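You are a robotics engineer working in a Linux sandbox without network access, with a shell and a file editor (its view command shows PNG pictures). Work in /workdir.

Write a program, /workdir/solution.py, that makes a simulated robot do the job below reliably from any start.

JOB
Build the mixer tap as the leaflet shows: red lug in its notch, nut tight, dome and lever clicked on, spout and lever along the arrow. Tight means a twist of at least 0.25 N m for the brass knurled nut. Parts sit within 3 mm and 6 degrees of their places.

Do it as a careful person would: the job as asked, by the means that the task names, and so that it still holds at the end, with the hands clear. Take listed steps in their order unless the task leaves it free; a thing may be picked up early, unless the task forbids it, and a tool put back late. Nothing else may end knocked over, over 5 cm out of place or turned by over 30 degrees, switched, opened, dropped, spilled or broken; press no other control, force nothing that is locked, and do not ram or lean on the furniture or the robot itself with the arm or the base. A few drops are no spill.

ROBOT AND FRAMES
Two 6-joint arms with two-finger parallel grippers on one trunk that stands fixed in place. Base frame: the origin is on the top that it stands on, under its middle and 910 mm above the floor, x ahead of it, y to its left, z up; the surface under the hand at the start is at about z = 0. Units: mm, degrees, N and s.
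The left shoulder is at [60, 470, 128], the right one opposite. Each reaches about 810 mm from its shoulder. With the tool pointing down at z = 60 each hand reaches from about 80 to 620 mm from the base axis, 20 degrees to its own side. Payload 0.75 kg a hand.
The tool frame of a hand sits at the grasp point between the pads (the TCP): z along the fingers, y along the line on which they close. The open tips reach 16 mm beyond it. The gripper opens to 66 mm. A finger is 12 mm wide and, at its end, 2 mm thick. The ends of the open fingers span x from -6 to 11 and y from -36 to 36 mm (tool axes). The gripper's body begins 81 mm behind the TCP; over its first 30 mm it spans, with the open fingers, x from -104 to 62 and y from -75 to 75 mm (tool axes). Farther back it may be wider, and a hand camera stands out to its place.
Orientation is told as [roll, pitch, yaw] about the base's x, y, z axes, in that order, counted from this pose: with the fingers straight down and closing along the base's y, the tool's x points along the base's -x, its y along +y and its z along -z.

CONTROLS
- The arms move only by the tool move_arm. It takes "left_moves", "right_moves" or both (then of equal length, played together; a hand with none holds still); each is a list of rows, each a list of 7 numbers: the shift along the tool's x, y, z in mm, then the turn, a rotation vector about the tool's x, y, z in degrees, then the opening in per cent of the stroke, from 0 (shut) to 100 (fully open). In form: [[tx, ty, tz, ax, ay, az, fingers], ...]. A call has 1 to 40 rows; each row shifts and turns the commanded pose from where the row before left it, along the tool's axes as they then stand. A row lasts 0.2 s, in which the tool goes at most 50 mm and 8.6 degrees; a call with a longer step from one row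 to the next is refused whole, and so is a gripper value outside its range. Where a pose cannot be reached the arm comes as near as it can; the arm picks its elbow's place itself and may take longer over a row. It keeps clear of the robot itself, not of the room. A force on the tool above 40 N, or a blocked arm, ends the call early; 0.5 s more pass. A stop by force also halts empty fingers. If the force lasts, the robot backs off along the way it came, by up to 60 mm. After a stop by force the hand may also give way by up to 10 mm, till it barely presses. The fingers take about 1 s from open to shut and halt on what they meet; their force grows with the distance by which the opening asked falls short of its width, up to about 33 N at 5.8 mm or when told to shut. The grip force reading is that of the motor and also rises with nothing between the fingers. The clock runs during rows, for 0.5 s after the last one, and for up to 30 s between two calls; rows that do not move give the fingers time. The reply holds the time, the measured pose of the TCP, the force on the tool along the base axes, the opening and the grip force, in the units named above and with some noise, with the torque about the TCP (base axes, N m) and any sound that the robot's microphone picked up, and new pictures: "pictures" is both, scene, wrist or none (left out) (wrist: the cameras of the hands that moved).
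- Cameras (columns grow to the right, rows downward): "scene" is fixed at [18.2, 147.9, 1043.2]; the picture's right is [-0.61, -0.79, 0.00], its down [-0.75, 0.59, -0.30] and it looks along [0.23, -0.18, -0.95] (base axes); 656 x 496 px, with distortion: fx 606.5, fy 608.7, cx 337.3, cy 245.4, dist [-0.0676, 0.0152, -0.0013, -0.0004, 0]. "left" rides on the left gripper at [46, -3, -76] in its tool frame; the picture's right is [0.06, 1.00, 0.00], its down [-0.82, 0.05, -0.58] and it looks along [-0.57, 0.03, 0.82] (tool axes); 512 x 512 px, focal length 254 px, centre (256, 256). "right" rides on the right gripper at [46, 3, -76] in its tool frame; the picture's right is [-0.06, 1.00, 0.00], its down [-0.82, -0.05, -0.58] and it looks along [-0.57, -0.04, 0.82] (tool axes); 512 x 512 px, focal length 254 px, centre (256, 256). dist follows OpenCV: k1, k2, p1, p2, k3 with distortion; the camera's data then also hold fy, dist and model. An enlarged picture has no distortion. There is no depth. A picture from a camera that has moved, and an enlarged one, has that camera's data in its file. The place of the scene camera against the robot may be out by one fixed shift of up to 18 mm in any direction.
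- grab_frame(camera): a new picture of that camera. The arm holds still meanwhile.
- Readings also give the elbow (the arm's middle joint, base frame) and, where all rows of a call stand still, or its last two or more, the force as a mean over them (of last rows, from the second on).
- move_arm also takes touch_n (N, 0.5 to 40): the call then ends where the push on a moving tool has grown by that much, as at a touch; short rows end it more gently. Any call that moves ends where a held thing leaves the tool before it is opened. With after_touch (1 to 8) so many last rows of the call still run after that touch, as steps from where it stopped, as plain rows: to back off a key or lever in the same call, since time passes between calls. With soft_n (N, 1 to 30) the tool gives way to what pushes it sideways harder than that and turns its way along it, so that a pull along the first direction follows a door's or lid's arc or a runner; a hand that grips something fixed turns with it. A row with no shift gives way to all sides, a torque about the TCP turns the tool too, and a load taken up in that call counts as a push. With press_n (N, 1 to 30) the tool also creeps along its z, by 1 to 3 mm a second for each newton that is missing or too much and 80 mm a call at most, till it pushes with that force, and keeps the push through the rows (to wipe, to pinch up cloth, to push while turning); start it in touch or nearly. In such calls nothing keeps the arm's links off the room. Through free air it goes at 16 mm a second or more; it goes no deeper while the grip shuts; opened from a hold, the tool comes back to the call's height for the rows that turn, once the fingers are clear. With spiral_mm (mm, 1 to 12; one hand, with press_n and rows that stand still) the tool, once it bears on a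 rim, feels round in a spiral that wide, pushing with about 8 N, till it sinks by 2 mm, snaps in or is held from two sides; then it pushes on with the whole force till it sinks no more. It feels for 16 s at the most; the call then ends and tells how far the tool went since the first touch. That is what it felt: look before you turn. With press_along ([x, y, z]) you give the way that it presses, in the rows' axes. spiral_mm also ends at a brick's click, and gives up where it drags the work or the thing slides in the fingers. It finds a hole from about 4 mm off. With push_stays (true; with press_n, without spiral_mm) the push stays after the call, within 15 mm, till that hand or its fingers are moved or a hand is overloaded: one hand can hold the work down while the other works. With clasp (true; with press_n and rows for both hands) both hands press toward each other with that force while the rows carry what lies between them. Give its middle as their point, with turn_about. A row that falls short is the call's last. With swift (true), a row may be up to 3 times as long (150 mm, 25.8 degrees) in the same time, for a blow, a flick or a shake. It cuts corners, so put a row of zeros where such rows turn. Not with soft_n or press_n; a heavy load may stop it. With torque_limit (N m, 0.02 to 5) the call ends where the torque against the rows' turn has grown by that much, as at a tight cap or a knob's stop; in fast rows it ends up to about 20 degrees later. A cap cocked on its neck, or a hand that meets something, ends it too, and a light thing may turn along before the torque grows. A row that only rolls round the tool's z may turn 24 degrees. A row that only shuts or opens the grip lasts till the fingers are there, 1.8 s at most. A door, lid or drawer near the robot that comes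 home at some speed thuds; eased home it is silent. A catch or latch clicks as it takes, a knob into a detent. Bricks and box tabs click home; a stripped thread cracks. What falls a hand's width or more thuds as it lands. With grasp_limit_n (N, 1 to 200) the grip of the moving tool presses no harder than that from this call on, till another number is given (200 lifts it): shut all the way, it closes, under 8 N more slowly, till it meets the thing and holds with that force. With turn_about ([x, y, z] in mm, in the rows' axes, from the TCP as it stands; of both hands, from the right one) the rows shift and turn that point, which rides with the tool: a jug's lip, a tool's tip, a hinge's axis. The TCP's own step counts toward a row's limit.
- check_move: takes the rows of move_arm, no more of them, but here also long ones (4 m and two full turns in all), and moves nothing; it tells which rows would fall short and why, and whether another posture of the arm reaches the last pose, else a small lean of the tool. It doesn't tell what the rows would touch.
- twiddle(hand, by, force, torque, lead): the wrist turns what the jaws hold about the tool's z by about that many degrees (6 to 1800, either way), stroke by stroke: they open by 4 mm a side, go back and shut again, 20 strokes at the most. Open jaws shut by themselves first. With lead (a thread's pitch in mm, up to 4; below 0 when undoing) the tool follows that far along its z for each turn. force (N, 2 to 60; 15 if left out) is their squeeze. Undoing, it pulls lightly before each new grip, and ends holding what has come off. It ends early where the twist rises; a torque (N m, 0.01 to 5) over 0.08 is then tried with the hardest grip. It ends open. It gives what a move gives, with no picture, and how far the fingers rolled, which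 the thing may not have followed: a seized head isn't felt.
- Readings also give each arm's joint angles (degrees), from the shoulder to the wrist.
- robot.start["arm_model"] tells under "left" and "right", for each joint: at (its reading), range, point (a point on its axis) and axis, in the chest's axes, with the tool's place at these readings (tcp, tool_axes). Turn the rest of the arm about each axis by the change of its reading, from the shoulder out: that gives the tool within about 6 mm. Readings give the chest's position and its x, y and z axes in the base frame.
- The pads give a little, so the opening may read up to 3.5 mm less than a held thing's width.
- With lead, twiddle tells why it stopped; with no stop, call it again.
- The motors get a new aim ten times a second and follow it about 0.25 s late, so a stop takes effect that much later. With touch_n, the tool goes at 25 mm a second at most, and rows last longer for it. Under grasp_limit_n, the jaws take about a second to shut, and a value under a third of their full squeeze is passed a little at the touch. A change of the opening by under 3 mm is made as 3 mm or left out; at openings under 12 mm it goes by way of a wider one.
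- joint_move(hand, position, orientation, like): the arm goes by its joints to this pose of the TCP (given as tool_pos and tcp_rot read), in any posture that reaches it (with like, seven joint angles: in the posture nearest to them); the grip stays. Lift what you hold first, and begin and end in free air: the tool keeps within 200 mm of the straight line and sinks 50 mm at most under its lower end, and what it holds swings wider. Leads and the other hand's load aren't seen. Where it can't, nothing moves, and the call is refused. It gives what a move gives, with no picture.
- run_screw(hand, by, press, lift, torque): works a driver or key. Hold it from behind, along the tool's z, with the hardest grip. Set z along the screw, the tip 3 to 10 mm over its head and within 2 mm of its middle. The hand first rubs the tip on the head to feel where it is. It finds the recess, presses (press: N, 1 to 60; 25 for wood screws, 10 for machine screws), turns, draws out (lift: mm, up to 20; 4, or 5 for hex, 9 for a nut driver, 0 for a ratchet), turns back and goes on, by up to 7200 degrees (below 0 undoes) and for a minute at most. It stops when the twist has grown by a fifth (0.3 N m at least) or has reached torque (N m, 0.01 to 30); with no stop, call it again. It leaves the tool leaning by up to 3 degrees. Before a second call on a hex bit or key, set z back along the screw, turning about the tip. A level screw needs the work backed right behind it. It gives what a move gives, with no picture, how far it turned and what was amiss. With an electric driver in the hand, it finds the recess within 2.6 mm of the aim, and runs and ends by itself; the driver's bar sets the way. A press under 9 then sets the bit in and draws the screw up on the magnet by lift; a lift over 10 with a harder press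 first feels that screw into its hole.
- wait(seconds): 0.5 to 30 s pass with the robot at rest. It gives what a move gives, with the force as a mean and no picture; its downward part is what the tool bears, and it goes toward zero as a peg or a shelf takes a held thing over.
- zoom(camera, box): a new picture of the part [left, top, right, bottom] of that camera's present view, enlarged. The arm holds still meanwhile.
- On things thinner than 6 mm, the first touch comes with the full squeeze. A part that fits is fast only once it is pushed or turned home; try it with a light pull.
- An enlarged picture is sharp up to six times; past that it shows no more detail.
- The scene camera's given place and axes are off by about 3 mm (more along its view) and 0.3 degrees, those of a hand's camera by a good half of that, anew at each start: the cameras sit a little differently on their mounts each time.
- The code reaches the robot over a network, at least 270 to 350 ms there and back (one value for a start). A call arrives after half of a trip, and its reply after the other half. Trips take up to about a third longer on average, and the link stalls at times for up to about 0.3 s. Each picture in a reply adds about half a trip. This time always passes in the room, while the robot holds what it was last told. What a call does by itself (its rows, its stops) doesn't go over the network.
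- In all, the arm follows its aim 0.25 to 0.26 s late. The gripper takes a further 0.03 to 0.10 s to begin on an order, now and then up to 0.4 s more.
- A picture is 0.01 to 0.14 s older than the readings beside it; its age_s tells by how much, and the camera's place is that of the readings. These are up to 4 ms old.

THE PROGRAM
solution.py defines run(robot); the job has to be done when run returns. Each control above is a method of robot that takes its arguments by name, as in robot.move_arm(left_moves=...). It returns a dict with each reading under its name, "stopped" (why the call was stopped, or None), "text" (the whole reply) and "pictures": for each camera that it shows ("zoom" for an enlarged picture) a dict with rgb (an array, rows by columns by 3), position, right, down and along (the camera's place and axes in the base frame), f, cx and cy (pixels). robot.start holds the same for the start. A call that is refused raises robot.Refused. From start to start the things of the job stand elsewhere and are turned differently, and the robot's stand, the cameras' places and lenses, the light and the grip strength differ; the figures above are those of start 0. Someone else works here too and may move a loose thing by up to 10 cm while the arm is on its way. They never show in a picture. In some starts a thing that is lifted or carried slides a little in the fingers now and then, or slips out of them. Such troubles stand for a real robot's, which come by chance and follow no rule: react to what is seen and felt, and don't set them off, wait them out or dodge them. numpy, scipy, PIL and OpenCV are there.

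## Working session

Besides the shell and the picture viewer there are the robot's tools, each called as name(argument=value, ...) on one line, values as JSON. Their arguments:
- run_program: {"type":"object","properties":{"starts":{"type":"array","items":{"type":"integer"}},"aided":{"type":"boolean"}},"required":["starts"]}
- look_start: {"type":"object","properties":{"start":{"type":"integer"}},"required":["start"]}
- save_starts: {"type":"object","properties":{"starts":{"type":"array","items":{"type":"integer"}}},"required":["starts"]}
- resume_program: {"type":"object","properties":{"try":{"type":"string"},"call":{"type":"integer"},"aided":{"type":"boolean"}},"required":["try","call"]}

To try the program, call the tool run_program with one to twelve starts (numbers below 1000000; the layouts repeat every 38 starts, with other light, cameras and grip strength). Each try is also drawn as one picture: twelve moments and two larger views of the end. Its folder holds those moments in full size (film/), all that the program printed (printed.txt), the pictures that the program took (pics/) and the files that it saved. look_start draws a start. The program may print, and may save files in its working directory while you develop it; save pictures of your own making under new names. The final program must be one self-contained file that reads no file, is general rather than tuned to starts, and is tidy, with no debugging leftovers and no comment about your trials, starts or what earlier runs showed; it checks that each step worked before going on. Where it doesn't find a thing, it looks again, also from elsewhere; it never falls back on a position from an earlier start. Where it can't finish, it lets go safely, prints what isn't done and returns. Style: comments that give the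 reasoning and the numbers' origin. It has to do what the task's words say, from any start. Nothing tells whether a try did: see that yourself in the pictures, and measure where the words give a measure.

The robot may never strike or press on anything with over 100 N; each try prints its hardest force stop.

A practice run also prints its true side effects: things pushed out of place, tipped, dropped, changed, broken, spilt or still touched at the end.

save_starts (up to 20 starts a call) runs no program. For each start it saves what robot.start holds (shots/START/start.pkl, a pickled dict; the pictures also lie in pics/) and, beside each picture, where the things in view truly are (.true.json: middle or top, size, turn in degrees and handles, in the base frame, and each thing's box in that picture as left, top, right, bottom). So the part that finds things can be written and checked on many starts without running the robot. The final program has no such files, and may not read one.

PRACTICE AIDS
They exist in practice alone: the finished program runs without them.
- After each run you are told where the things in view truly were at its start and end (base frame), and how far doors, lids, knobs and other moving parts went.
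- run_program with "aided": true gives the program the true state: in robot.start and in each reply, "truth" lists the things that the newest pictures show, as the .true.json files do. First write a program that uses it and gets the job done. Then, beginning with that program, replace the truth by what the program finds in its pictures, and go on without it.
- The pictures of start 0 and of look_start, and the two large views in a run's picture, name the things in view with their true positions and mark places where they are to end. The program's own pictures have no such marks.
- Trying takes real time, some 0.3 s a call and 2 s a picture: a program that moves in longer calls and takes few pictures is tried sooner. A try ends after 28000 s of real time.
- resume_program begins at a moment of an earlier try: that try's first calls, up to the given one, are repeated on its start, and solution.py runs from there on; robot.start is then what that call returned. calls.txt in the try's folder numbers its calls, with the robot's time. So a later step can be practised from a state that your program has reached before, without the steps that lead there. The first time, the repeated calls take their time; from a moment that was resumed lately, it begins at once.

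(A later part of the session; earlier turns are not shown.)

```bash
cd /workdir && cat src/c_fit.py src/d_arm.py
```

```text
# ---------------------------------------------------------------------------------------------
# Pictures, and fitting a shape's edges to them
# ---------------------------------------------------------------------------------------------
def sample(image, pixels):
    """Image values at pixel coordinates; a pixel's middle is half a unit from its corner."""
    at = (pixels - 0.5).astype(np.float32)
    return cv2.remap(image, at[..., 0], at[..., 1], cv2.INTER_LINEAR,
                     borderMode=cv2.BORDER_REPLICATE)


class View:
    """A pinhole picture. pose is the camera's (x right, y down, z ahead); free marks the pixels
    that the fingers do not cover."""

    def __init__(self, picture, pose=None):
        self.rgb, self.f = picture["rgb"], float(picture["f"])
        self.centre = np.array([picture["cx"], picture["cy"]], float)
        self.size = np.array(self.rgb.shape[1::-1])
        self.pose = pose if pose is not None else frame_zx(
            picture["position"], picture["along"], picture["right"])
        self.free = np.ones(self.rgb.shape[:2], np.uint8)
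        self.slopes = {}

    def project(self, points):
        local = carry(inv(self.pose), points)
        return self.centre + self.f * local[..., :2] / np.maximum(local[..., 2:], 1.0)

    def rays(self, pixels):
        flat = (np.asarray(pixels, float) - self.centre) / self.f
        return np.concatenate([flat, np.ones_like(flat[..., :1])], -1) @ self.pose[:3, :3].T

    def on_level(self, pixels, z):
        rays = self.rays(pixels)
        return self.pose[:3, 3] + rays * (z - self.pose[2, 3]) / np.minimum(rays[..., 2:], -1e-3)

    def shows(self, pixels):
        at = np.clip(pixels, 0, self.size - 1).astype(int)
        inside = ((pixels > 2) & (pixels < self.size - 2)).all(-1)
        return inside & (self.free[at[..., 1], at[..., 0]] > 0)

    def slope(self, blur):
        """Gradients of the logarithm of each colour: alike in light and in shadow. The 25 grey
        levels added keep the grain of dark places small."""
        if blur not in self.slopes:
            smooth = cv2.GaussianBlur(np.log(self.rgb.astype(np.float32) + 25), (0, 0), blur)
            self.slopes[blur] = [cv2.Sobel(smooth, -1, k, 1 - k, scale=2.5 * blur / 8)
                                 for k in (1, 0)]
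        return self.slopes[blur]

    def edge_evidence(self, pixels, normals, blur):
        """0 to 1: how clearly an edge runs across these normals. The steps in the wood's grain
        are about 0.02 to 0.05 in the logarithm, those at a part's rim mostly over 0.15."""
        gx, gy = (sample(g, pixels) for g in self.slope(blur))
        nx, ny = normals[..., :1], normals[..., 1:]
        across, along = (np.sqrt((g ** 2).mean(-1)) for g in (gx * nx + gy * ny, gx * ny - gy * nx))
        step = np.maximum(across - 1.5 * along, 0)
        return step, step ** 2 / (step ** 2 + 0.09 ** 2)


class Fit:
    """A fitted pose, the share of the expected edges that was found (score), the length of the
    edges in view (seen, mm) and the covariance of a shift and turn in the shape's own axes."""

    def __init__(self, pose, score=0.0, seen=0.0, cov=None):
        self.pose, self.score, self.seen = pose, score, seen
        self.cov = np.eye(6) * 1e4 if cov is None else cov


def _search_lines(shapes, pose, view, reach, step, others):
    """Edges that lie within reach (mm) to either side of the shape's edges. Gives their offsets
    (mm) and strengths, each line's weight, and how a twist of the pose moves it."""
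    camera = inv(pose) @ view.pose
    eye = camera[:3, 3]
    points, tangents, weights = seen_edges(shapes, eye, step)
    there = carry(pose, points)
    pixels = view.project(there)
    keep = view.shows(pixels) & ((points - eye) @ camera[:3, 2] > 20)
    keep &= ~hidden_by(others, there, view.pose[:3, 3])
    if keep.sum() < 4:
        return None
    points, tangents, weights, pixels = points[keep], tangents[keep], weights[keep], pixels[keep]
    across = np.cross(unit(points - eye), tangents)
    weights = weights * np.linalg.norm(across, axis=1)
    across = unit(across)
    in_picture = across @ camera[:3, :2]
    scale = view.f / ((points - eye) @ camera[:3, 2]) / np.linalg.norm(in_picture, axis=1)
    normals = unit(in_picture)
    wide = max(reach * np.median(scale), 2.5)
    blur = 0.9 if wide < 14 else 1.6 if wide < 40 else 2.8
    gap = blur * 0.7
    offsets = np.arange(-np.ceil(wide / gap) - 1, np.ceil(wide / gap) + 2) * gap
    spots = pixels[:, None] + offsets[:, None] * normals[:, None]
    size, evidence = view.edge_evidence(spots, normals[:, None], blur)
    left, mid, right = size[:, :-2], size[:, 1:-1], size[:, 2:]
    strength = evidence[:, 1:-1] * ((mid > left) & (mid >= right) & view.shows(spots[:, 1:-1]))
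    peak = offsets[1:-1] + gap * np.clip(
        (right - left) / np.maximum(2 * (2 * mid - left - right), 1e-6), -0.5, 0.5)
    best = np.argsort(-strength, 1)[:, :5]
    moves = np.hstack([across, np.radians(np.cross(points, across))])
    return (np.take_along_axis(peak, best, 1) / scale[:, None],
            np.take_along_axis(strength, best, 1), weights, moves, 1 / scale)


def fit_shape(shapes, views, start, cov, reach=6.0, step=2.0, others=(), guesses=24):
    """Fit the pose of the shapes to the views, from a start that is up to reach (mm) off.

    cov is the doubt in the start, as a covariance of a shift and turn in the shapes' axes.
    others are placed shapes that may stand in the way.
    Each search line keeps several edges; many guesses settle among them, the best one goes on."""
    firm = np.linalg.inv(cov)
    random = np.random.default_rng(0)
    pose, result = start, Fit(start)
    reaches = [reach]
    while reaches[-1] > 1.0:
        reaches.append(reaches[-1] / 2.2)
    for reach in reaches + reaches[-1:]:
        lines = [_search_lines(shapes, pose, view, reach, step, others) for view in views]
        lines = [found for found in lines if found is not None]
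        if not lines:
            return Fit(pose)
        offset, strength, weight, moves, pixel = (np.concatenate(part) for part in zip(*lines))
        # Errors are shared along an edge, so about 12 mm of it count as one measurement.
        weight = weight * step / 12.0
        pull = untwist(inv(pose) @ start)
        loose = firm + (moves.T * weight) @ moves / weight.sum() * 6 / (reach * 0.6) ** 2
        trials = random.multivariate_normal(np.zeros(6), np.linalg.inv(loose),
                                            guesses if reach > 1.0 else 1)
        trials[0] = 0
        for blur in np.geomspace(reach / 3, reach / 8, 6):
            sigma = np.hypot(np.hypot(blur, 0.12), 0.45 * pixel)
            miss = offset - (trials @ moves.T)[..., None]
            like = strength * np.exp(-0.5 * (miss / sigma[:, None]) ** 2)
            total = like.sum(-1)
            trust = weight / sigma ** 2 / (total + 0.3)
            normal = (moves.T * (trust * total)[:, None]) @ moves + firm
            push = (trust * (like * miss).sum(-1)) @ moves + (pull - trials) @ firm
            merit = (np.log(np.minimum(total, 1) + 0.3) @ weight
                     - 0.5 * (((trials - pull) @ firm) * (trials - pull)).sum(1))
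            trials = trials + np.linalg.solve(normal, push[..., None])[..., 0]
        best = np.argmax(merit)
        pose = pose @ twist(trials[best])
        result = Fit(pose, like[best].max(-1) @ weight / weight.sum(), 12.0 * weight.sum(),
                     np.linalg.inv(normal[best]))
    return result


# ---------------------------------------------------------------------------------------------
# The arms
# ---------------------------------------------------------------------------------------------
DOWN = frame(axes=np.diag([-1.0, 1.0, -1.0]))  # the tool's axes at roll = pitch = yaw = 0
STROKE = 66.0
WRIST_TO_TOOL = np.array([[0.0, 0, 1], [0, 1, 0], [-1, 0, 0]])


def _about(k, degrees):
    c, s = np.cos(np.radians(degrees)), np.sin(np.radians(degrees))
    i, j = (k + 1) % 3, (k + 2) % 3
    axes = np.eye(3)
    axes[i, i], axes[i, j], axes[j, i], axes[j, j] = c, -s, s, c
    return axes


class Linkage:
    """Kinematics of one arm, from the robot's arm model: waist, shoulder, elbow and a wrist
    whose three axes meet. The left arm's waist and rolls count the other way round."""

    MOVING = [0, 1, 3, 4, 5, 6]  # the model's third joint is fixed

    def __init__(self, model, chest):
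        points = np.array(model["point"], float) + chest
        self.shoulder, elbow, wrist = points[1], points[3], points[5]
        self.upper = np.linalg.norm(elbow - self.shoulder)
        self.fore = np.linalg.norm(wrist - elbow)
        self.hand = np.linalg.norm(np.add(model["tcp"], chest) - wrist)
        self.crank = angle_between(elbow - self.shoulder, Z) * np.sign(
            np.cross(Z, elbow - self.shoulder) @ model["axis"][1]) - model["at"][1]
        self.sense = np.sign(model["axis"][0][2])
        self.limits = np.array(model["range"], float)[self.MOVING].T

    def joints(self, q):
        """Elbow, wrist and the tool's pose."""
        plane = _about(2, self.sense * q[0])
        elbow = self.shoulder + self.upper * (plane @ _about(1, q[1] + self.crank))[:, 2]
        fore = plane @ _about(1, q[1] + q[2] - 90)
        wrist = elbow + self.fore * fore[:, 0]
        axes = fore @ _about(0, self.sense * q[3]) @ _about(1, q[4]) @ _about(0, self.sense * q[5])
        return elbow, wrist, frame(wrist + self.hand * axes[:, 0], axes @ WRIST_TO_TOOL)

    def tool(self, q):
        return self.joints(q)[2]

    def solve(self, pose, near=None):
        """Joint angles for a pose, limits aside, or None beyond reach. The wrist bends downward,
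        unless angles are given to stay near to."""
        out = pose[:3, 3] - self.hand * pose[:3, 2] - self.shoulder
        span = np.linalg.norm(out)
        if not abs(self.upper - self.fore) + 1 < span < self.upper + self.fore - 1:
            return None
        lift = np.arccos((span ** 2 + self.upper ** 2 - self.fore ** 2) / (2 * span * self.upper))
        bend = np.arccos((span ** 2 - self.upper ** 2 - self.fore ** 2) / (2 * self.fore * self.upper))
        lean = angle_between(out, Z) - np.degrees(lift)
        q = np.array([self.sense * bearing(out), lean - self.crank, np.degrees(bend) + self.crank])
        rest = (_about(2, bearing(out)) @ _about(1, q[1] + q[2] - 90)).T @ pose[:3, :3] @ WRIST_TO_TOOL.T
        ways = [np.r_[q, self.sense * bearing((-s * rest[2, 0], s * rest[1, 0])),
                      s * angle_between(rest[:, 0], X),
                      self.sense * bearing((s * rest[0, 2], s * rest[0, 1]))] for s in (1, -1)]
        if near is None:
            return ways[0]
        return min((near + wrap(way - near) for way in ways), key=lambda way: np.abs(way - near).sum())

    def margin(self, q):
        """Degrees to the nearest joint limit."""
        return -1.0 if q is None else min((q - self.limits[0]).min(), (self.limits[1] - q).min())


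def steps_along(poses, speed, spin):
    """Shifts and turns, as move_arm takes them, that lead through the poses in straight lines."""
    steps = []
    for a, b in zip(poses, poses[1:]):
        way = untwist(inv(a) @ b)
        n = int(max(np.linalg.norm(way[:3]) / speed, np.linalg.norm(way[3:]) / spin)) + 1
        steps += [np.r_[carry(turn(way[3:], -k / n), way[:3]), way[3:]] / n for k in range(n)]
    return steps


def finger_edges(gap):
    """Outline of the fingers as the hand's camera sees it, in the tool's axes. The corners were
    triangulated from pictures at several openings."""
    wires = []
    for side in (1, -1):
        back, nose, tip, heel, root = [(x, side * (gap / 2 + y), z) for x, y, z in (
            (19.5, 25.9, -39), (8.25, 1.9, 16), (8.25, 0, 15.9), (-1.5, 0, 15.8), (-27.5, 7.9, -55))]
        wires += [Wire([back, nose]), Wire([tip, heel], 2.0), Wire([heel, root])]
    return wires


class Trouble(Exception):
    """A step has gone wrong."""


class Hand:
    """One arm with its gripper and camera. All poses are true ones: the joints' zero errors and
    the camera's seat, once measured, are applied to the readings and taken off the commands."""

    # A joint stays behind its command, by friction. These degrees are a good half of what small
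    # moves show: the rest creeps away, and too much would make the corrections overshoot.
    DRAG = np.array([0.08, 0.38, 0.22, 0.05, 0.08, 0.05])

    def __init__(self, robot, name):
        self.robot, self.name = robot, name
        self.side = 1 if name == "left" else -1
        self.links = Linkage(robot.start["arm_model"][name], robot.start["chest position"][2] * Z)
        self.park = self.links.solve(shift(300, 470 * self.side, 300) @ DOWN)
        self.zero = np.zeros(6)
        self.lag = np.zeros(6)
        self.opening = STROKE
        self.load = None  # name of the part in the fingers
        self.hold = None  # its pose in the tool's axes
        self.snaps = 0  # how many were heard so far
        self.read(robot.start)
        # The camera's place as the task gives it. A picture's stated pose is this one, carried by
        # the readings, plus a fixed error; so a picture also tells the readings of its moment.
        self.nominal = frame_zx((46.46, -2.78 * self.side, -76.1),
                                (-0.574, 0.0343 * self.side, 0.8181), (0.0597 * self.side, 0.9982, 0))
        self.mount = self.nominal
        stated = View(robot.start["pictures"][name]).pose
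        carried = self.links.tool(self.q) @ self.nominal
        self.stated_error = carried[:3, 3] - stated[:3, 3], carried[:3, :3] @ stated[:3, :3].T

    def read(self, reply):
        self.reply = reply
        self.gap = reply[self.name + "_finger_gap"]
        self.force = np.array(reply.get(self.name + "_mean force", reply[self.name + "_force"]))
        self.torque = np.array(reply[self.name + "_wrist_torque"])
        self.snaps += bool(re.search("heard:.*(snap|click)", reply["text"]))
        axes = Rotation.from_euler("xyz", reply[self.name + "_tcp_rot"], degrees=True).as_matrix()
        self.q = np.array(reply[self.name + "_joint angles"])[Linkage.MOVING]
        self._refine(frame(reply[self.name + "_tool_pos"], axes) @ DOWN)

    def _refine(self, pose):
        """The pose is read more finely than the joints (0.1 degree is 0.7 mm at arm's length)."""
        q = self.links.solve(pose, self.q)
        if q is not None and np.abs(q - self.q).max() < 2:
            self.q = q

    @property
    def joints(self):
        return self.q + self.zero

    @property
    def pose(self):
        return self.links.tool(self.joints)

    def move(self, steps, **options):
        """Rows of shifts and turns, at the present opening. Gives the reason of a stop, or None."""
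        rows = np.column_stack([steps, np.full(len(steps), 100 * self.opening / STROKE)])
        for part in np.array_split(rows, (len(rows) + 39) // 40):
            self.read(self.robot.move_arm(**{self.name + "_moves": part.tolist()}, **options))
            heard(self)  #DBG
            if self.reply["stopped"]:
                self.lag = np.zeros(6)
                return self.reply["stopped"]
        return None

    def follow(self, path, speed=35.0, spin=8.0, **options):
        """Go through these joint angles, speed mm and spin degrees a row at most. Each joint is
        told to go on by its drag. Gives True where a limit among the options ended the move."""
        here, lag, aims = self.q, self.lag, [self.q + self.lag]
        for q in path:
            way = q - self.zero - here
            lag = np.where(np.abs(way) > 0.07, np.sign(way) * self.DRAG, lag)
            here = q - self.zero
            aims.append(here + lag)
        steps = steps_along([self.links.tool(q) for q in aims], speed, spin)
        stopped = self.move(steps + [np.zeros(6)], **options)
        if stopped and not (options and "grew" in stopped):
            raise Trouble(stopped)
        if not stopped:
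            self.lag = np.clip(aims[-1] - self.q, -self.DRAG, self.DRAG)
        return bool(stopped)

    def line(self, goal, speed=10.0):
        """Go to a pose in a straight line."""
        path = straight(self.links, self.joints, goal, speed, speed / 3)
        if path is None:
            raise Trouble("a pose is out of reach")
        self.follow(path, speed * 1.6, min(speed / 2, 8))

    def settle(self, goal, within=1.0, point=(0, 0, 0)):
        """Correct by the readings until a point that rides with the tool is where the goal has
        it. Height counts a third. The joints move in steps of up to 1 mm, so it may take tries."""
        for _ in range(8):
            miss = np.r_[(carry(self.pose, point) - carry(goal, point)) * [1, 1, 0.33],
                         0.7 * rotvec(inv(goal) @ self.pose)]
            if np.linalg.norm(miss) < within:
                break
            self.line(goal, 6.0)

    def press(self, way, newtons, rows, turned=0.0, **options):
        """Push along a direction of the base frame, turning about it by so many degrees."""
        along = self.links.tool(self.q)[:3, :3].T @ way
        self.move([np.r_[0, 0, 0, along * turned / rows]] * rows, press_n=float(newtons),
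                  press_along=along.tolist(), **options)
        self.lag = np.zeros(6)

    def grip(self, opening):
        self.opening = opening
        if self.move(np.zeros((3, 6))):
            self.move(np.zeros((3, 6)))  # a stop by force halts the fingers, and takes the load off

    def look(self, points=None, border=6.0):
        """A picture; with points, an enlarged one that holds them and a border (mm) round them."""
        if points is None:
            return self.view(self.robot.grab_frame(camera=self.name)["pictures"][self.name])
        local = carry(inv(self.pose @ self.mount), points)
        local = np.vstack([local + border * way for way in (X, -X, Y, -Y, Z, -Z)])
        pixels = np.clip(256 + 254 * local[:, :2] / np.maximum(local[:, 2:], 20), 0, 512)
        half = int(np.clip(np.ptp(pixels, axis=0).max() / 2, 48, 256))
        u, v = np.clip((pixels.min(0) + pixels.max(0)) / 2, half, 512 - half).astype(int).tolist()
        box = [u - half, v - half, u + half, v + half]
        return self.view(self.robot.zoom(camera=self.name, box=box)["pictures"]["zoom"])

    def view(self, picture):
        stated = View(picture).pose
        offset, axes = self.stated_error
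        self._refine(frame(stated[:3, 3] + offset, axes @ stated[:3, :3]) @ inv(self.nominal))
        view = View(picture, self.pose @ self.mount)
        view.hand, view.q = self, self.q
        for side in (1, -1):
            # Each finger's outline, 2 mm generous, continued out of the picture.
            outline = [(x, side * (self.gap / 2 + y), z) for x, y, z in (
                (10, -2, 18), (21, 26, -37), (31, 26, -45), (31, 150, -45), (-60, 150, -70),
                (-60, 8, -70), (-28, 6, -55), (-3, -2, 17))]
            cv2.fillPoly(view.free, [view.project(carry(self.pose, outline)).astype(np.int32)], 0)
        return view


def straight(links, q, goal, speed, spin):
    """Joint angles along the straight line from the posture q to a pose, or None."""
    start = links.tool(q)
    way = untwist(inv(start) @ goal)
    n = int(max(np.linalg.norm(way[:3]) / speed, np.linalg.norm(way[3:]) / spin)) + 1
    path = [q]
    for k in range(1, n + 1):
        path.append(links.solve(start @ twist(way * k / n), path[-1]))
        if links.margin(path[-1]) < 0:
            return None
    return path[1:]


def swing(links, q, goal, speed=28.0, spin=7.0):
    """Joint angles of an even move of all joints, in steps that fit into one row each."""
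    poses = [links.tool(q + (goal - q) * k / 8) for k in range(9)]
    steps = np.array([untwist(inv(a) @ b) for a, b in zip(poses, poses[1:])])
    n = int(8.5 * max(np.linalg.norm(steps[:, :3], axis=1).max() / speed,
                      np.linalg.norm(steps[:, 3:], axis=1).max() / spin)) + 1
    return [q + (goal - q) * k / n for k in range(1, n + 1)]
```

```bash
cd /workdir && cat src/e_parts.py src/f_calib.py src/g_room.py src/h_grasp.py
```

```text
# ---------------------------------------------------------------------------------------------
# The parts, as measured in enlarged pictures from several sides. Each has its origin in the
# middle of its underside and its z along the tap's axis; arrow, spout and blade point along x.
# ---------------------------------------------------------------------------------------------
def dot(x, y, z, radius):
    return Wire([(x, y, z) + radius * heading(a) for a in range(0, 361, 45)], 2.0, face=Z)


ARROW = [(x, y - 45.4, 0) for x, y in ((115.5, -3.8), (145, -3.8), (145, -13.7), (165.5, 0),
                                       (145, 13.7), (145, 3.8), (115.5, 3.8), (115.5, -3.8))]
TUBE = shift(26, 0, 28.3) @ turn(Y, 90 - 24.9)  # the spout's tube runs along this z
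SHEET = turn(Y, 28)  # the leaflet leans back
SHAPES = {
    # The block's origin is on its top, under the brass body; the notch looks along -y.
    "block": [Box((-60, -80, -36.5), (180, 80, 0)), Wire(ARROW, 1.5, face=Z),
              Lathe([(29, 0, .5), (29, 7.2, .7), (27.5, 8.6, .5), (22, 8.61, .5)]),
              Lathe([(22, 8.6, 0), (22, 16.6, .8), (22, 52.8, .8), (22, 64, .3), (21, 65, .5),
                     (21, 92.2, .7), (20.2, 93, .3)],
                    [(0, 8.6, 0), (0, 64.2, 0), (19, 64.21, .5), (19, 93, 1)])],
    "spout": [Lathe([(27.2, 0, 1), (27.2, 54, 1)], [(22.7, 0, 1.2), (22.7, 54, 1.2)], outline=.7),
              Lathe([(9.7, 0, 0), (9.7, 162, 0)], at=TUBE, outline=.7),
              Lathe([(11.4, 69.5, .8), (11.4, 77.2, .4), (12.7, 79.2, .4), (12.7, 112.7, .8),
                     (9.6, 115.7, .8)], at=shift(185.3), outline=.7)],
    # Barrel with its blue foot, collar, square stem, red lug and the red stripe over it.
    "cartridge": [Lathe([(17.6, 0, .7), (17.6, 12, 1.5), (17.6, 39, .3), (16.6, 40, .3)]),
                  Lathe([(12.1, 40, .6), (12.1, 47.2, .3), (11.3, 48, .3)]),
                  Box((-4.5, -4.5, 48), (4.5, 4.5, 65.2), 1.2),
                  Box((-3.5, -21, 21.5), (3.5, -17, 27.8), 1.5),
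                  Box((-2, -17.9, 27.8), (2, -12, 40.3), 1.5)],
    "nut": [Lathe([(24.2, 0, 1), (24.35, 27.4, .6), (23.75, 28, 1)],
                  [(21.9, 0, 1), (21.9, 24.5, 0), (13.45, 24.51, .6), (13.45, 27.5, .7),
                   (13.95, 28, 1)], outline=.7)],
    "dome": [Lathe([(27.6, 0, .7), (27.5, 44, 0), (27.3, 46.2, 0), (23.5, 52.6, 0), (16.01, 54.5, 0)],
                   [(25.3, 0, 1), (25.3, 41.5, 0), (16, 49.5, .6), (16, 54.5, 1.5)], outline=.7)],
    "lever": [Lathe([(22.5, 0, .7), (22.5, 20.9, 1), (19.5, 24, .6)], outline=.4),
              Box((0, -9, -5.2), (76.4, 9, 0), at=shift(22, 0, 22.2) @ turn(Y, -12.1)),
              dot(8, 5, 24, 2.35), dot(8, -5, 24, 2.35)],
    # Things to keep clear of: the leaflet with its printed grid, and the post of the spout's rest.
    "leaflet": [Box((0, -210, 0), (3, 210, 300), at=SHEET)]
    + [Wire(carry(SHEET, [(0, y, 8), (0, y, 272)])) for y in range(-200, 201, 100)]
    + [Wire(carry(SHEET, [(0, -200, z), (0, 200, z)])) for z in (8, 140, 272)],
    "post": [Box((-15, -15, 0), (15, 15, 70))],
}
SKINS = {name: skin_of(shapes) for name, shapes in SHAPES.items()}
BLOCK_TOP = 66.0


# ---------------------------------------------------------------------------------------------
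# Calibration
# ---------------------------------------------------------------------------------------------
def doubt(mm, degrees, about=np.eye(4)):
    """Covariance of a shape's shift and turn, from deviations in and about the axes of a frame
    that is given in the shape's own."""
    both = np.zeros((6, 6))
    both[:3, :3] = both[3:, 3:] = about[:3, :3]
    both[:3, 3:] = np.radians(np.cross(about[:3, 3], about[:3, :3].T).T)
    return both @ np.diag(np.r_[np.ones(3) * mm, np.ones(3) * degrees] ** 2) @ both.T


def seat_camera(hand, views):
    """The camera sits up to 3 mm off its nominal place; the open fingers in its pictures tell where."""
    bare = [copy.copy(view) for view in views]
    for view in bare:
        view.pose, view.free = hand.nominal, np.ones_like(view.free)
    fit = fit_shape(finger_edges(STROKE), bare, np.eye(4), doubt((1.6, 1.2, 1.8), 0.15), reach=4.5)
    log(hand.name, 'seat', untwist(fit.pose), round(fit.score, 2))  #DBG
    hand.mount = inv(fit.pose) @ hand.nominal


def zero_joints(hands, sightings, block):
    """Find the joints' zero errors and the block's pose from sightings: pairs of a view and the
    block's fit in it. Gives that pose and each sighting's miss, in standard deviations."""
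    # The errors are large at the wrist only; the block may tip by 3 degrees over the board's edge.
    spread = np.r_[[50, 50, 4, 2.5, 2.5, 20], np.tile([0.7, 0.5, 0.5, 3, 3, 3], 2)]
    seen = [(view, inv(view.pose) @ fit.pose,
             np.linalg.inv(np.linalg.cholesky(fit.cov + doubt((0.4, 0.4, 0.5), (0.25, 0.25, 0.15)))))
            for view, fit in sightings]

    def misses(p):
        back, zeros = inv(block @ twist(p[:6])), dict(zip(hands, p[6:].reshape(2, 6)))
        return np.concatenate([p / spread] + [
            whiten @ untwist(back @ view.hand.links.tool(view.q + zeros[view.hand]) @ view.hand.mount @ pose)
            for view, pose, whiten in seen])

    p = least_squares(misses, np.zeros(len(spread)), loss="soft_l1", f_scale=2.0).x
    for hand, zero in zip(hands, p[6:].reshape(2, 6)):
        hand.zero = zero
    return block @ twist(p[:6]), np.sqrt((misses(p)[len(p):].reshape(-1, 6) ** 2).mean(1))


def aimed(hand, target, distance, azimuth, slant, row=120):
    """Tool pose from which the camera sees the target in this row of its picture. The line of
    sight is slant degrees off straight down; the fingers lie toward the azimuth."""
    sight = turn(Z, azimuth) @ turn(Y, -slant)
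    camera = sight @ turn(Y, -np.degrees(np.arctan((256 - row) / 254))) @ frame_zx((0, 0, 0), -Z, Y)
    camera[:3, 3] = target + distance * sight[:3, 2]
    return camera @ inv(hand.mount)


# ---------------------------------------------------------------------------------------------
# Keeping clear: the hand and arm as balls, the room as solids
# ---------------------------------------------------------------------------------------------
# Rows of x, y, z, radius in the tool's axes; a finger's y counts from its pad.
FINGER = np.array([(x, y, z, r) for xs, y, z, r in (
    ((-1, 4, 8), 1.5, 14.5, 1.5), ((-3, 3, 8), 3, 7, 3), ((-3, 7), 5, -3, 5), ((-6, 7), 8, -16, 8),
    ((-10, 7), 14, -33, 12), ((-14, 6), 20, -55, 16)) for x in xs])
GRIPPER = np.array([(x, y, -99, 20) for x in (-25, 8, 42) for y in (-57, -20, 20, 57)]
                   + [(46, 0, -80, 16), (-55, 0, -103, 22), (-84, 0, -105, 26), (-90, 0, -130, 26)]
                   + [(0, 0, z, 45) for z in (-135, -170, -200)])
# The trunk with its foot, and the arms' bases.
FIXTURES = [Lathe([(48, 0, 0), (48, 30, 0)]), Lathe([(25, 0, 0), (25, 900, 0)])] + [
    Lathe([(75, 0, 0), (75, 170, 0)], at=shift(60, y)) for y in (470, -470)]
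BOARD_TOP = 9.0


def arm_balls(hand, q, gap):
    elbow, wrist, tool = hand.links.joints(q)
    finger = FINGER + [0, gap / 2, 0, 0]
    balls = np.vstack([finger, finger * [1, -1, 1, 1], GRIPPER])
    balls[:, :3] = carry(tool, balls[:, :3])
    return np.vstack([balls, np.column_stack([np.linspace(elbow, wrist, 6), np.full(6, 42)])])


def load_balls(name, pose):
    return np.column_stack([carry(pose, SKINS[name]), np.zeros(len(SKINS[name]))])


class Room:
    """Where things are, as far as is known, and how freely an arm moves among them."""

    def __init__(self, hands):
        self.hands = hands
        self.poses = {}

    def gauge(self, hand, skip=(), floor=BOARD_TOP):
        """A function that gives the clearance of each ball from all but the skipped things. Only
        one arm works at a time; the other one is parked."""
        other = self.hands[hand is self.hands[0]]
        beside = arm_balls(other, other.park, STROKE)[2 * len(FINGER) - 2:]
        solids = [(shape, inv(shape.at)) for shape in FIXTURES] + [
            (shape, inv(pose @ shape.at)) for name, pose in self.poses.items()
            if name not in skip and name != hand.load
            for shape in SHAPES[name] if not isinstance(shape, Wire)]

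        def clearance(balls):
            points = balls[..., :3]
            apart = (cdist(points.reshape(-1, 3), beside[:, :3]) - beside[:, 3]).min(1) - 15
            return np.min([points[..., 2] - floor, apart.reshape(points.shape[:-1])] + [
                shape.distance(carry(back, points)) for shape, back in solids], 0) - balls[..., 3]

        return clearance

    def route(self, hand, goal, skip=()):
        """Joint angles of a way to the posture. Where the even swing is not clear by 25 mm (less
        near its ends, if they are tighter), it leads over postures with the arm raised."""
        clearance = self.gauge(hand, skip)

        def free(path):
            balls = [arm_balls(hand, q, max(hand.gap, hand.opening)) for q in path]
            if hand.load:
                balls = [np.vstack([own, load_balls(hand.load, hand.links.tool(q) @ hand.hold)])
                         for own, q in zip(balls, path)]
            room = clearance(np.array(balls))
            return (room - np.minimum(np.minimum(room[0], room[-1]) - 2, 25)).min()

        def raised(q, by):
            return np.clip(q + [0, -by, 0, 0, by * np.cos(np.radians(q[3])) / 2, 0],
                           hand.links.limits[0] + 5, hand.links.limits[1] - 5)

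        best = -np.inf, None
        for first, last in sorted(itertools.product((0, 6, 14, 25, 40), repeat=2), key=sum):
            stops = [hand.joints, raised(hand.joints, first), raised(goal, last), goal]
            path = stops[:1]
            for stop in stops[1:]:
                if np.abs(stop - path[-1]).max() > 0.01:
                    path += swing(hand.links, path[-1], stop)
            best = max(best, (free(path), path[1:]), key=lambda found: found[0])
            if best[0] >= 0:
                break
        return best[1] if best[0] > -14 else None


def strain(links, q):
    """Cost of a posture: endless near a joint's limit, near full stretch, or with the wrist so
    straight that its two rolls line up."""
    if q is None:
        return np.inf
    spare = np.array([links.margin(q) - 3, q[2] - links.crank - 14, q[4] - 18])
    if spare.min() < 0:
        return np.inf
    return np.maximum(1 - spare / [15, 22, 20], 0) ** 2 @ [2, 4, 2] + (q[3] / 90) ** 2 + (q[5] / 200) ** 2


# ---------------------------------------------------------------------------------------------
# Choosing a grasp
# ---------------------------------------------------------------------------------------------
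PADS = np.array([1.5, 0, 6])  # the middle of the pads, in the tool's axes: 10 mm behind the tips
# Width between the pads, and the height of their middle on the part: so high that the fingertips
# stay clear of the spout's tube, the body's rim and the dome.
GRIPS = {"spout": (54.4, 54), "cartridge": (35.2, 40), "nut": (48.7, 15), "dome": (55.2, 32),
         "lever": (45, 14)}
# The pads let a part swing about the line on which they close from about 0.15 N m on. The spout
# (3 N) is therefore held in line with its tube, or by the tube at its centre of gravity.
BALANCE = 60.0  # mm along the tube

Grasp = namedtuple("Grasp", "cost tool width opening")  # tool: its pose in the part's axes
Way = namedtuple("Way", "cost poses")  # poses of a part, from hovering to set down


def across(height, azimuth, lean):
    """Tool across a part's axis, leaning about the line on which the fingers close. With a lean
    below 0 the fingers point toward the azimuth, away from the camera."""
    return shift(z=height) @ turn(Z, azimuth) @ turn(Y, lean) @ DOWN @ shift(*-PADS)


def grasps(name):
    """All grasps that hold this part, the most upright ones first."""
    width, height = GRIPS[name]
    found = []
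    for azimuth, lean in itertools.product(
            range(0, 360, 15), (0, -8, -16, -25, -35, -45, -55, -65, 10, 20, 32, 45, 55, 65)):
        off_x = abs(wrap(2 * azimuth)) / 2  # at 90 the fingers close along the part's x
        if {"spout": off_x == 90 and abs(lean) < 40, "lever": off_x <= 45}.get(name, True):
            found.append(Grasp((lean / 22) ** 2, across(height, azimuth, lean), width,
                               min(STROKE, width + 22)))
    if name == "spout":
        # From the side, where the pads' width takes the ring's push, with the ring in view.
        for roll, lean in itertools.product((55, 65, 75, 90, -55, -65, -75, -90), (0, 12, 25, -12)):
            tool = (TUBE @ shift(z=BALANCE) @ turn(Z, roll) @ frame_zx((0, 0, 0), X, Z)
                    @ turn(Y, lean) @ shift(*-PADS))
            found.append(Grasp(2 + (lean / 20) ** 2, tool, 19.4, 38))
    return sorted(found, key=lambda grasp: grasp.cost)


class Reach:
    """Costs of tool poses for one hand, by posture and by how tight the room is there."""

    def __init__(self, room, hand, skip=(), floor=BOARD_TOP):
        self.hand, self.clearance, self.known = hand, room.gauge(hand, skip, floor), {}

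    def cost(self, poses, gap=STROKE):
        worst = 0.0
        for pose in poses:
            key = (gap, *np.round(pose[:3].ravel() + 1e-4, 2))
                self.known[key] = self._cost(pose, gap)
            worst = max(worst, self.known[key])
            if worst == np.inf:
                break
        return worst

    def _cost(self, pose, gap):
        q = self.hand.links.solve(pose)
        cost = strain(self.hand.links, q)
        if cost < np.inf:
            room = self.clearance(arm_balls(self.hand, q, gap))
            fingers, rest = room[:2 * len(FINGER)].min(), room[2 * len(FINGER):].min()
            cost += np.inf if fingers < 1 or rest < 4 else (
                3 * max(1 - fingers / 8, 0) ** 2 + 4 * max(1 - rest / 30, 0) ** 2)
        return cost


def choose_grasp(room, name, ways, skip=(), limit=np.inf):
    """The cheapest (hand, grasp, way) with which the part can be taken where it is and brought
    along one of the ways, or None. skip names what the fingers may come close to on the way."""
    pose, best = room.poses[name], (limit, None)
    floor = min(BOARD_TOP, max(carry(pose, SKINS[name])[:, 2].min(), 0))
    for hand in room.hands:
        here, there = Reach(room, hand, [name], floor), Reach(room, hand, [name, *skip])
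        for grasp in grasps(name):
            tool = pose @ grasp.tool
            if grasp.cost < best[0] and tool[2, 2] < -0.4:
                cost = grasp.cost + here.cost([tool, tool @ shift(z=-40), shift(z=25) @ tool], grasp.opening)
                for way in ways:
                    if cost + way.cost < best[0]:
                        total = cost + way.cost + there.cost((at @ grasp.tool for at in way.poses), grasp.opening)
                        best = min(best, (total, (hand, grasp, way)), key=lambda found: found[0])
    log('choose', name, round(best[0], 2), best[1] and (best[1][0].name, untwist(best[1][1].tool @ inv(DOWN))))  #DBG
    return best[1]
```

```bash
cd /workdir && cat dev/t_common.py dev/t_x1.py dev/dv.py dev/showp.py
```

```text
import pickle,os
np.set_printoptions(precision=2,suppress=True,linewidth=170)
LOG=open('log.txt','w')
def log(*a): print(*a,file=LOG,flush=True)
NAMES={'tap body block':'block','tap cartridge':'cartridge','swivel spout':'spout','brass knurled nut':'nut','chrome dome cover':'dome','tap lever':'lever'}
def truth(r): return {NAMES.get(t['name'],t['name']):t for t in r.get('truth',[])}
def travel(h,T):
    q=h.links.solve(T)
    if h.links.margin(q)<2: return False
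    r=h.follow(swing(h.links,h.joints,q),33,8)
    if r: log('STOP',r)
    return True
def park(h): travel(h,frame([300,h.side*470,280])@DOWN)
def tab(view): return {'rgb':view.rgb,'f':view.f,'cx':view.centre[0],'cy':view.centre[1],'pose':view.pose,'free':np.packbits(view.free)}
def aided_calib(robot):
    H=[Hand(robot,'left'),Hand(robot,'right')]
    T=truth(robot.start);t=T['block'];B=frame((*t['centre'][:2],BLOCK_TOP))@turn(Z,t['yaw'])@shift(-60)
    S=[]
    for h in H: park(h)
    for h in H:
        V=[];tgt=carry(B,[30,0,20]);rad=bearing(tgt-h.links.shoulder)
        for az,sl in((rad-60,25),(rad,28),(rad+70,25),(rad+140,0)):
            while not travel(h,aimed(h,tgt,290,az,sl)) and sl<50: sl+=5
            V.append(h.look())
        f=seat_camera(h,V,66);log(h.name,'seat',untwist(f.pose),f.score)
        for v in V:
            v.pose=h.links.tool(v.q)@h.mount
            f=fit_shape(SHAPES['block'],[v],B,camera_doubt(B,v,8,4),reach=35,step=4,guesses=200)
            f=fit_shape(SHAPES['block'],[v],f.pose,camera_doubt(B,v,8,4),reach=3)
            S.append((h,v.q,inv(v.pose)@f.pose,f.cov));log(' block',round(f.score,2),untwist(inv(B)@f.pose))
        park(h)
    B2,m=zero_joints(S,B);log('B',untwist(inv(B)@B2),'rms',np.sqrt((m**2).mean(1)),H[0].zero,H[1].zero)
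    T.update(truth(robot.grab_frame(camera='scene')))
    return H,B2,T
ORDER=('spout','cartridge','nut','dome','lever')
PICS=open('pics.pkl','wb')
def keep(tag,v,items): pickle.dump((tag,tab(v),[(n,p) for n,p in items]),PICS);PICS.flush()
def txt(h):
    r=h.reply;extra=[l for l in r['text'].split('\n') if not any(l.startswith(k) for k in('time_s','stops so','stopped in','left_','right_','chest','left joints','right joints'))]
    return f"t={r['time_s']} gap={h.gap} F={h.force} T={r[h.name+'_wrist_torque']} stop={r['stopped']} {extra}"
def guess(name,t):
    c=np.array(t['centre']);P=frame(c)@turn(Z,t['yaw'])
    off={'cartridge':(0,1.5,-33),'nut':(0,0,-14),'dome':(0,0,-27),'lever':(-38,0,-19),'spout':(-86,0,-58)}[name]
    if t['tilt']>60: return [P@turn(X,a)@shift(*off) for a in(90,-90)]
    return [P@shift(*off)]
def go(room,h,T,skip=()):
    q=h.links.solve(T)
    if strain(h.links,q)==np.inf: return False
    p=room.route(h,q,skip)
    if p is None: log('no route');return False
    r=h.follow(p,33,8)
    if r: raise Trouble(r)
    return True
def viewpoints(room,h,c,dist,n=2):
    rad=bearing(c-h.links.shoulder);R=Reach(room,h,[]);out=[]
    for want in (-45,45)[:n]:
        cand=[(R.cost([P],66)+((az-want)/40)**2+((sl-25)/15)**2+(d-dist)/30,i,P) for i,(az,sl,d) in enumerate(itertools.product(range(-120,121,20),(10,25,40),(dist,dist+50))) for P in [aimed(h,c,d,rad+az,sl)]]
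        out.append(min(cand)[2])
    return out
def locate(room,h,name,starts,reach=10):
    pts=carry(starts[0],SKINS[name]);c=(pts.min(0)+pts.max(0))/2;V=[]
    for P in viewpoints(room,h,c,280 if name=='spout' else 215):
        go(room,h,P);V.append(h.look(pts,12))
    f=max((fit_shape(SHAPES[name],V,P,(6,6,4,8,8,6),reach=reach,guesses=100) for P in starts),key=lambda f:f.score)
    log('locate',name,round(f.score,2),untwist(f.pose));room.poses[name]=f.pose
    for v in V: keep('loc '+name,v,[(name,f.pose)])
    return f,V
def built(room,done):
    B=room.poses['block'];sh=list(SHAPES['block'])
    for n in done:
        for s in SHAPES[n]:
            s=copy.copy(s);s.at=inv(B)@room.poses[n]@s.at
            if isinstance(s,Wire): continue
            sh.append(s)
    return sh
import copy
def pick(room,name,hand,grasp):
    h=hand;P=room.poses[name]
    h.opening=grasp.open/.66
    pre=P@grasp.tool@shift(z=-45);go(room,h,pre)
    v=h.look(carry(P,SKINS[name]),8)
    f=fit_shape(SHAPES[name],[v],P,(1.5,1.5,1.5,1,1,1),reach=4);log(' pre fit',round(f.score,2),untwist(inv(P)@f.pose));keep('pre '+name,v,[(name,f.pose)])
    P=room.poses[name]=f.pose
    h.settle(P@grasp.tool@shift(z=-35),1.5);h.line(P@grasp.tool,8);h.settle(P@grasp.tool,1.2)
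    log(' at grasp',untwist(inv(P@grasp.tool)@h.pose),txt(h))
    h.grip(0);log(' shut',txt(h));h.load=name;h.hold=inv(h.pose)@P
    inhand(h,'shut')
    h.line(shift(z=30)@h.pose,8);log(' lifted',txt(h));inhand(h,'lifted')
    if 0:
        for i in range(3): h.call('wait',seconds=20);log(' weigh',txt(h))
        inhand(h,'waited');log(' part',untwist(h.pose@h.hold),'tcp',h.pose[:3,3])
def inhand(h,tag,v=None):
    name=h.load
    v=v or h.look(carry(h.pose@h.hold,SKINS[name][:24] if name=='spout' else SKINS[name]),6)
    f=fit_shape(SHAPES[name],[v],h.pose@h.hold,(2,2,2,3,3,3),reach=4,guesses=60)
    log('  inhand',tag,round(f.score,2),untwist(inv(h.pose@h.hold)@f.pose),np.sqrt(np.diag(f.cov)));h.hold=inv(h.pose)@f.pose;keep(tag+' '+name,v,[(name,f.pose)])
def rel(room,h): return untwist(inv(room.poses['block'])@h.pose@h.hold)
def see_block(room,h,done,tag):
    B=room.poses['block'];v=h.look(carry(B,[(x,y,z) for x in(-40,40) for y in(-40,40) for z in(0,110)]),5)
    oth=[(SHAPES[h.load],h.pose@h.hold)] if h.load else []
    f=fit_shape(built(room,done),[v],B,camera_doubt(B,v,1,.5)+np.diag(np.square([1.5,1.5,.5,.2,.2,.5])),reach=4,others=oth)
    log('  block',tag,round(f.score,2),round(f.seen),'top moved',carry(inv(B)@f.pose,[0,0,93])-[0,0,93],rotvec(inv(B)@f.pose));keep('blk '+tag,v,[('block',f.pose)]+[(n,f.pose@inv(B)@room.poses[n]) for n in done]+([(h.load,h.pose@h.hold)] if h.load else []))
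    for n in done+['block']: room.poses[n]=f.pose@inv(B)@room.poses[n]
def press(room,h,n,rows=5,**kw):
    down=-(h.links.tool(h.q)[:3,:3].T@room.poses['block'][:3,2])
    h.call('move_arm',**{h.name+'_moves':[[0.]*6+[h.opening]]*rows},press_n=n,press_along=down.tolist(),**kw)
    log('  press',n,kw,rel(room,h) if h.load else untwist(inv(room.poses['block'])@h.pose)[:3],txt(h))
def check(room,h,name,done,z):
    B=room.poses['block'];P=room.poses[name];V=[]
    for T in viewpoints(room,h,carry(B,[0,0,z]),200): go(room,h,T);V.append(h.look(carry(B,[(x,y,z) for x in(-40,40) for y in(-40,40) for z in(0,150)]),5))
    f=fit_shape(built(room,done),V,B,(2,2,1,.5,.5,2),reach=5,others=[(SHAPES[name],P)])
    g=fit_shape(SHAPES[name],V,P,(1.5,1.5,4,1.5,1.5,4),reach=8,others=[(built(room,done),f.pose)],guesses=100)
    log('check',name,round(f.score,2),untwist(inv(B)@f.pose),round(g.score,2),untwist(inv(f.pose)@g.pose))
    for n in done+['block']: room.poses[n]=f.pose@inv(B)@room.poses[n]
    room.poses[name]=g.pose
    for v in V: keep('check '+name,v,[('block',f.pose),(name,g.pose)])
def setup(robot):
    H,B,T=aided_calib(robot);room=Room(H);room.poses['block']=B
    t=T['tap leaflet'];room.poses['leaflet']=frame((*t['centre'][:2],0))@turn(Z,t['yaw']+90)@shift(-96.5)
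    for n in ORDER: room.poses[n]=guess(n,T[n])[0]
    return H,room,T

def tz(h): return np.array(h.reply[h.name+'_wrist_torque'])@h.links.tool(h.q)[:3,2]
def screw(room,h,lean=0):
    B=room.poses['block'];z=rel(room,h)[2]
    at=lambda a,z:room.poses['block']@shift(z=z+15)@turn(Z,a)@turn(Y,lean)@DOWN@shift(0,0,-6)
    az=lambda:bearing((inv(room.poses['block'])@h.pose)[:3,1])-90
    rad=bearing(B[:3,3]-h.links.shoulder)-bearing(B[:3,0]);span=150 if lean==0 else 40
    def path(a0,a1,z0,z1):
        n=int(abs(a1-a0)/7)+1;p=[h.joints]
        for k in range(1,n+1): p.append(h.links.solve(at(a0+(a1-a0)*k/n,z0+(z1-z0)*k/n),p[-1]))
        return p[1:]
    total=0
    for i in range(8):
        a=rad+wrap(az()-rad)
        h.grip(100);h.follow(path(a,rad+span,z,z),30,8);h.settle(at(rad+span,z),1)
        h.load='nut';h.hold=inv(h.pose)@room.poses['block']@shift(z=z);inhand(h,'open');z=rel(room,h)[2];log(' nut at',rel(room,h)[:5])
        room.poses['block']=room.poses['block']@shift(*rel(room,h)[:2])
        h.settle(at(rad+span,z),1);h.grip(0);log('  shut',txt(h))
        a=rad+span;tight=False
        while a>rad-span+1:
            r=h.follow(path(a,a-50,z,z-1.5*50/360),30,8,rest=1,torque_limit=.3);z-=1.5*50/360
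            b=rad+wrap(az()-rad);total+=a-b;a-=50;log('   turned',round(total),round(b-a,1),'tz',round(tz(h),2),rel(room,h)[:3],txt(h))
            if r or tz(h)>.3 or tz(h)<-.3: tight=True;break
        if tight:
            for k in range(25):
                b=az();h.call('move_arm',**{h.name+'_moves':[[0,0,0,0,0,2.,0],[0.]*7,[0.]*7]});log('   step',round(wrap(b-az()),2),'tz',round(tz(h),2),txt(h))
                if abs(tz(h))>.6: break
            return
def run(robot):
    H,room,T=setup(robot);done=[]
    for name in ORDER:
        h=min(H,key=lambda h:np.linalg.norm(room.poses[name][:3,3]-h.links.shoulder))
        locate(room,h,name,guess(name,T[name]))
        B=room.poses['block'];seat,meet=SEATS[name]
        yaws=[0] if name in('cartridge','lever') else range(0,360,15)
        ends=Ends([(abs(wrap(y))/100*(name=='spout'),[B@shift(z=z)@turn(Z,y) for z in(meet+12,seat)]) for y in yaws],done+['block'])
        opts=grasps(name)
        hand,grasp,end=choose_grasp(room,name,opts,ends,[h]);log('grasp',hand.name,untwist(grasp.tool@inv(DOWN)),grasp.cost)
        yaw=bearing((inv(B)@end)[:3,0])
        pick(room,name,h,grasp)
        aim=lambda z:room.poses['block']@shift(z=z)@turn(Z,yaw)@inv(h.hold)
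        go(room,h,aim(meet+12));inhand(h,'hover');see_block(room,h,done,'hover')
        if name in('nut','dome'):
            h.settle(aim(meet+5),1.2,h.hold[:3,3]);meet=109 if name=='dome' else 105
        h.settle(aim(meet+4),.8,h.hold[:3,3]);log(' above',rel(room,h),txt(h))
        if name=='nut': meet=93
        press(room,h,4,12)
        if rel(room,h)[2]>meet-4: press(room,h,6,5,spiral_mm=3)
        for k in range(4):
            z=rel(room,h)[2];press(room,h,5,10)
            if z-rel(room,h)[2]<1: break
        inhand(h,'in')
        if name in('spout','dome','lever'):
            for n in (10,14,18,22,26,30):
                press(room,h,n,6)
                if 'heard' in h.reply['text']: break
            inhand(h,'home')
        if name=='nut': screw(room,h)
        else: press(room,h,1,8)
        room.poses[name]=h.pose@h.hold
        h.grip(grasp.open/.66);h.load=None;log(' open',txt(h))
        h.line(h.pose@shift(z=-30),8)
        check(room,h,name,done,seat+20);done.append(name)
        if room.poses[name][2,3]-room.poses['block'][2,3]-seat>6: return
        if name=='spout': go(room,h,frame([300,h.side*470,280])@DOWN)
    go(room,h,frame([300,h.side*470,280])@DOWN)
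import sys,json,pickle,glob,time
for _f in sorted(glob.glob('/workdir/src/[a-y]_*.py')): exec(compile(open(_f).read(),_f,'exec'))
from PIL import Image
np.set_printoptions(precision=2,suppress=True,linewidth=170)
def loadpic(f):
    p=json.load(open(f[:-4]+'.json'))
    for k in('position','right','down','along'): p[k]=np.array(p[k])
    p['rgb']=np.array(Image.open(f).convert('RGB')); return p
def overlay(view,items,s=1,step=1.0,gamma=.75,text=None,crop=None):
    im=(255*(view.rgb/255.)**gamma).astype(np.uint8)
    im=cv2.resize(im,None,fx=s,fy=s,interpolation=cv2.INTER_CUBIC)
    cols=[(0,255,0),(255,0,255),(0,255,255),(255,255,0),(255,0,0),(80,80,255)]
    allu=[]
    for k,(sh,T) in enumerate(items):
        P,D,w=seen_edges(sh,carry(inv(T),view.pose[:3,3]),step)
        u=view.project(carry(T,P));u=u[view.shows(u)]*s;allu.append(u)
        for x,y in u.astype(int): im[y,x]=cols[k%6]
    if crop is not None and len(np.vstack(allu)):
        u=np.vstack(allu);c=(u.min(0)+u.max(0))/2;h=int(max(u.max(0)-u.min(0))/2+20)
        im=np.pad(im,((h,h),(h,h),(0,0)))[int(c[1]):int(c[1])+2*h,int(c[0]):int(c[0])+2*h]
        im=cv2.resize(im,(crop,crop),interpolation=cv2.INTER_AREA)
    im=np.ascontiguousarray(im)
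    if text: cv2.putText(im,text,(3,14),0,.5,(0,255,0),1)
    return im
def grid(ims,cols,out):
    h=max(i.shape[0] for i in ims);w=max(i.shape[1] for i in ims)
    W=np.zeros((h*((len(ims)+cols-1)//cols),w*min(cols,len(ims)),3),np.uint8)
    for k,i in enumerate(ims): W[h*(k//cols):h*(k//cols)+i.shape[0],w*(k%cols):w*(k%cols)+i.shape[1]]=i
    Image.fromarray(W).save('/workdir/v/'+out+'.png')
def start_truth(s):
    T={}
    for c in ('scene','left','right'):
        for t in json.load(open(f'/workdir/shots/{s%38}/pics/000_{c}.true.json'))['things']: T[t['name']]=t
    return T
def lastrun(s): return sorted(glob.glob(f'/workdir/runs/*_start{s}'))[-1]
exec(open('/workdir/dev/dv.py').read())
def untab(d):
    v=View(d,d['pose']);v.free=np.unpackbits(d['free'])[:v.rgb.shape[0]*v.rgb.shape[1]].reshape(v.rgb.shape[:2]);return v
def loadp(r):
    if not str(r).count('_'): r=lastrun(r)
    elif not r.startswith('/'): r='/workdir/runs/'+r
    P=[]
    with open(r+'/pics.pkl','rb') as f:
        try:
            while True:
                x=pickle.load(f);P+=x if isinstance(x,list) else [x]
        except EOFError: pass
    return P
if __name__=='__main__':
    P=loadp(sys.argv[1])
    if len(sys.argv)==2: print([(i,p[0]) for i,p in enumerate(P)]);sys.exit()
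    idx=[]
    for a in sys.argv[2].split(','):
        if a[0].isalpha(): idx+=[i for i,p in enumerate(P) if a in p[0]]
        elif '-' in a[1:]: idx+=range(int(a.split('-')[0]),min(int(a.split('-')[1])+1,len(P)))
        else: idx.append(int(a)%len(P))
    sz=int(sys.argv[3]) if len(sys.argv)>3 else 400
    ims=[]
    for i in idx:
        im=cv2.resize(overlay(untab(P[i][1]),[(SHAPES[n],T) for n,T in P[i][2]],1,.6),(sz,sz),interpolation=cv2.INTER_AREA);cv2.putText(im,f'{i} {P[i][0]}',(3,14),0,.5,(0,255,0),1);ims.append(im)
    grid(ims,1600//sz,'p')
```

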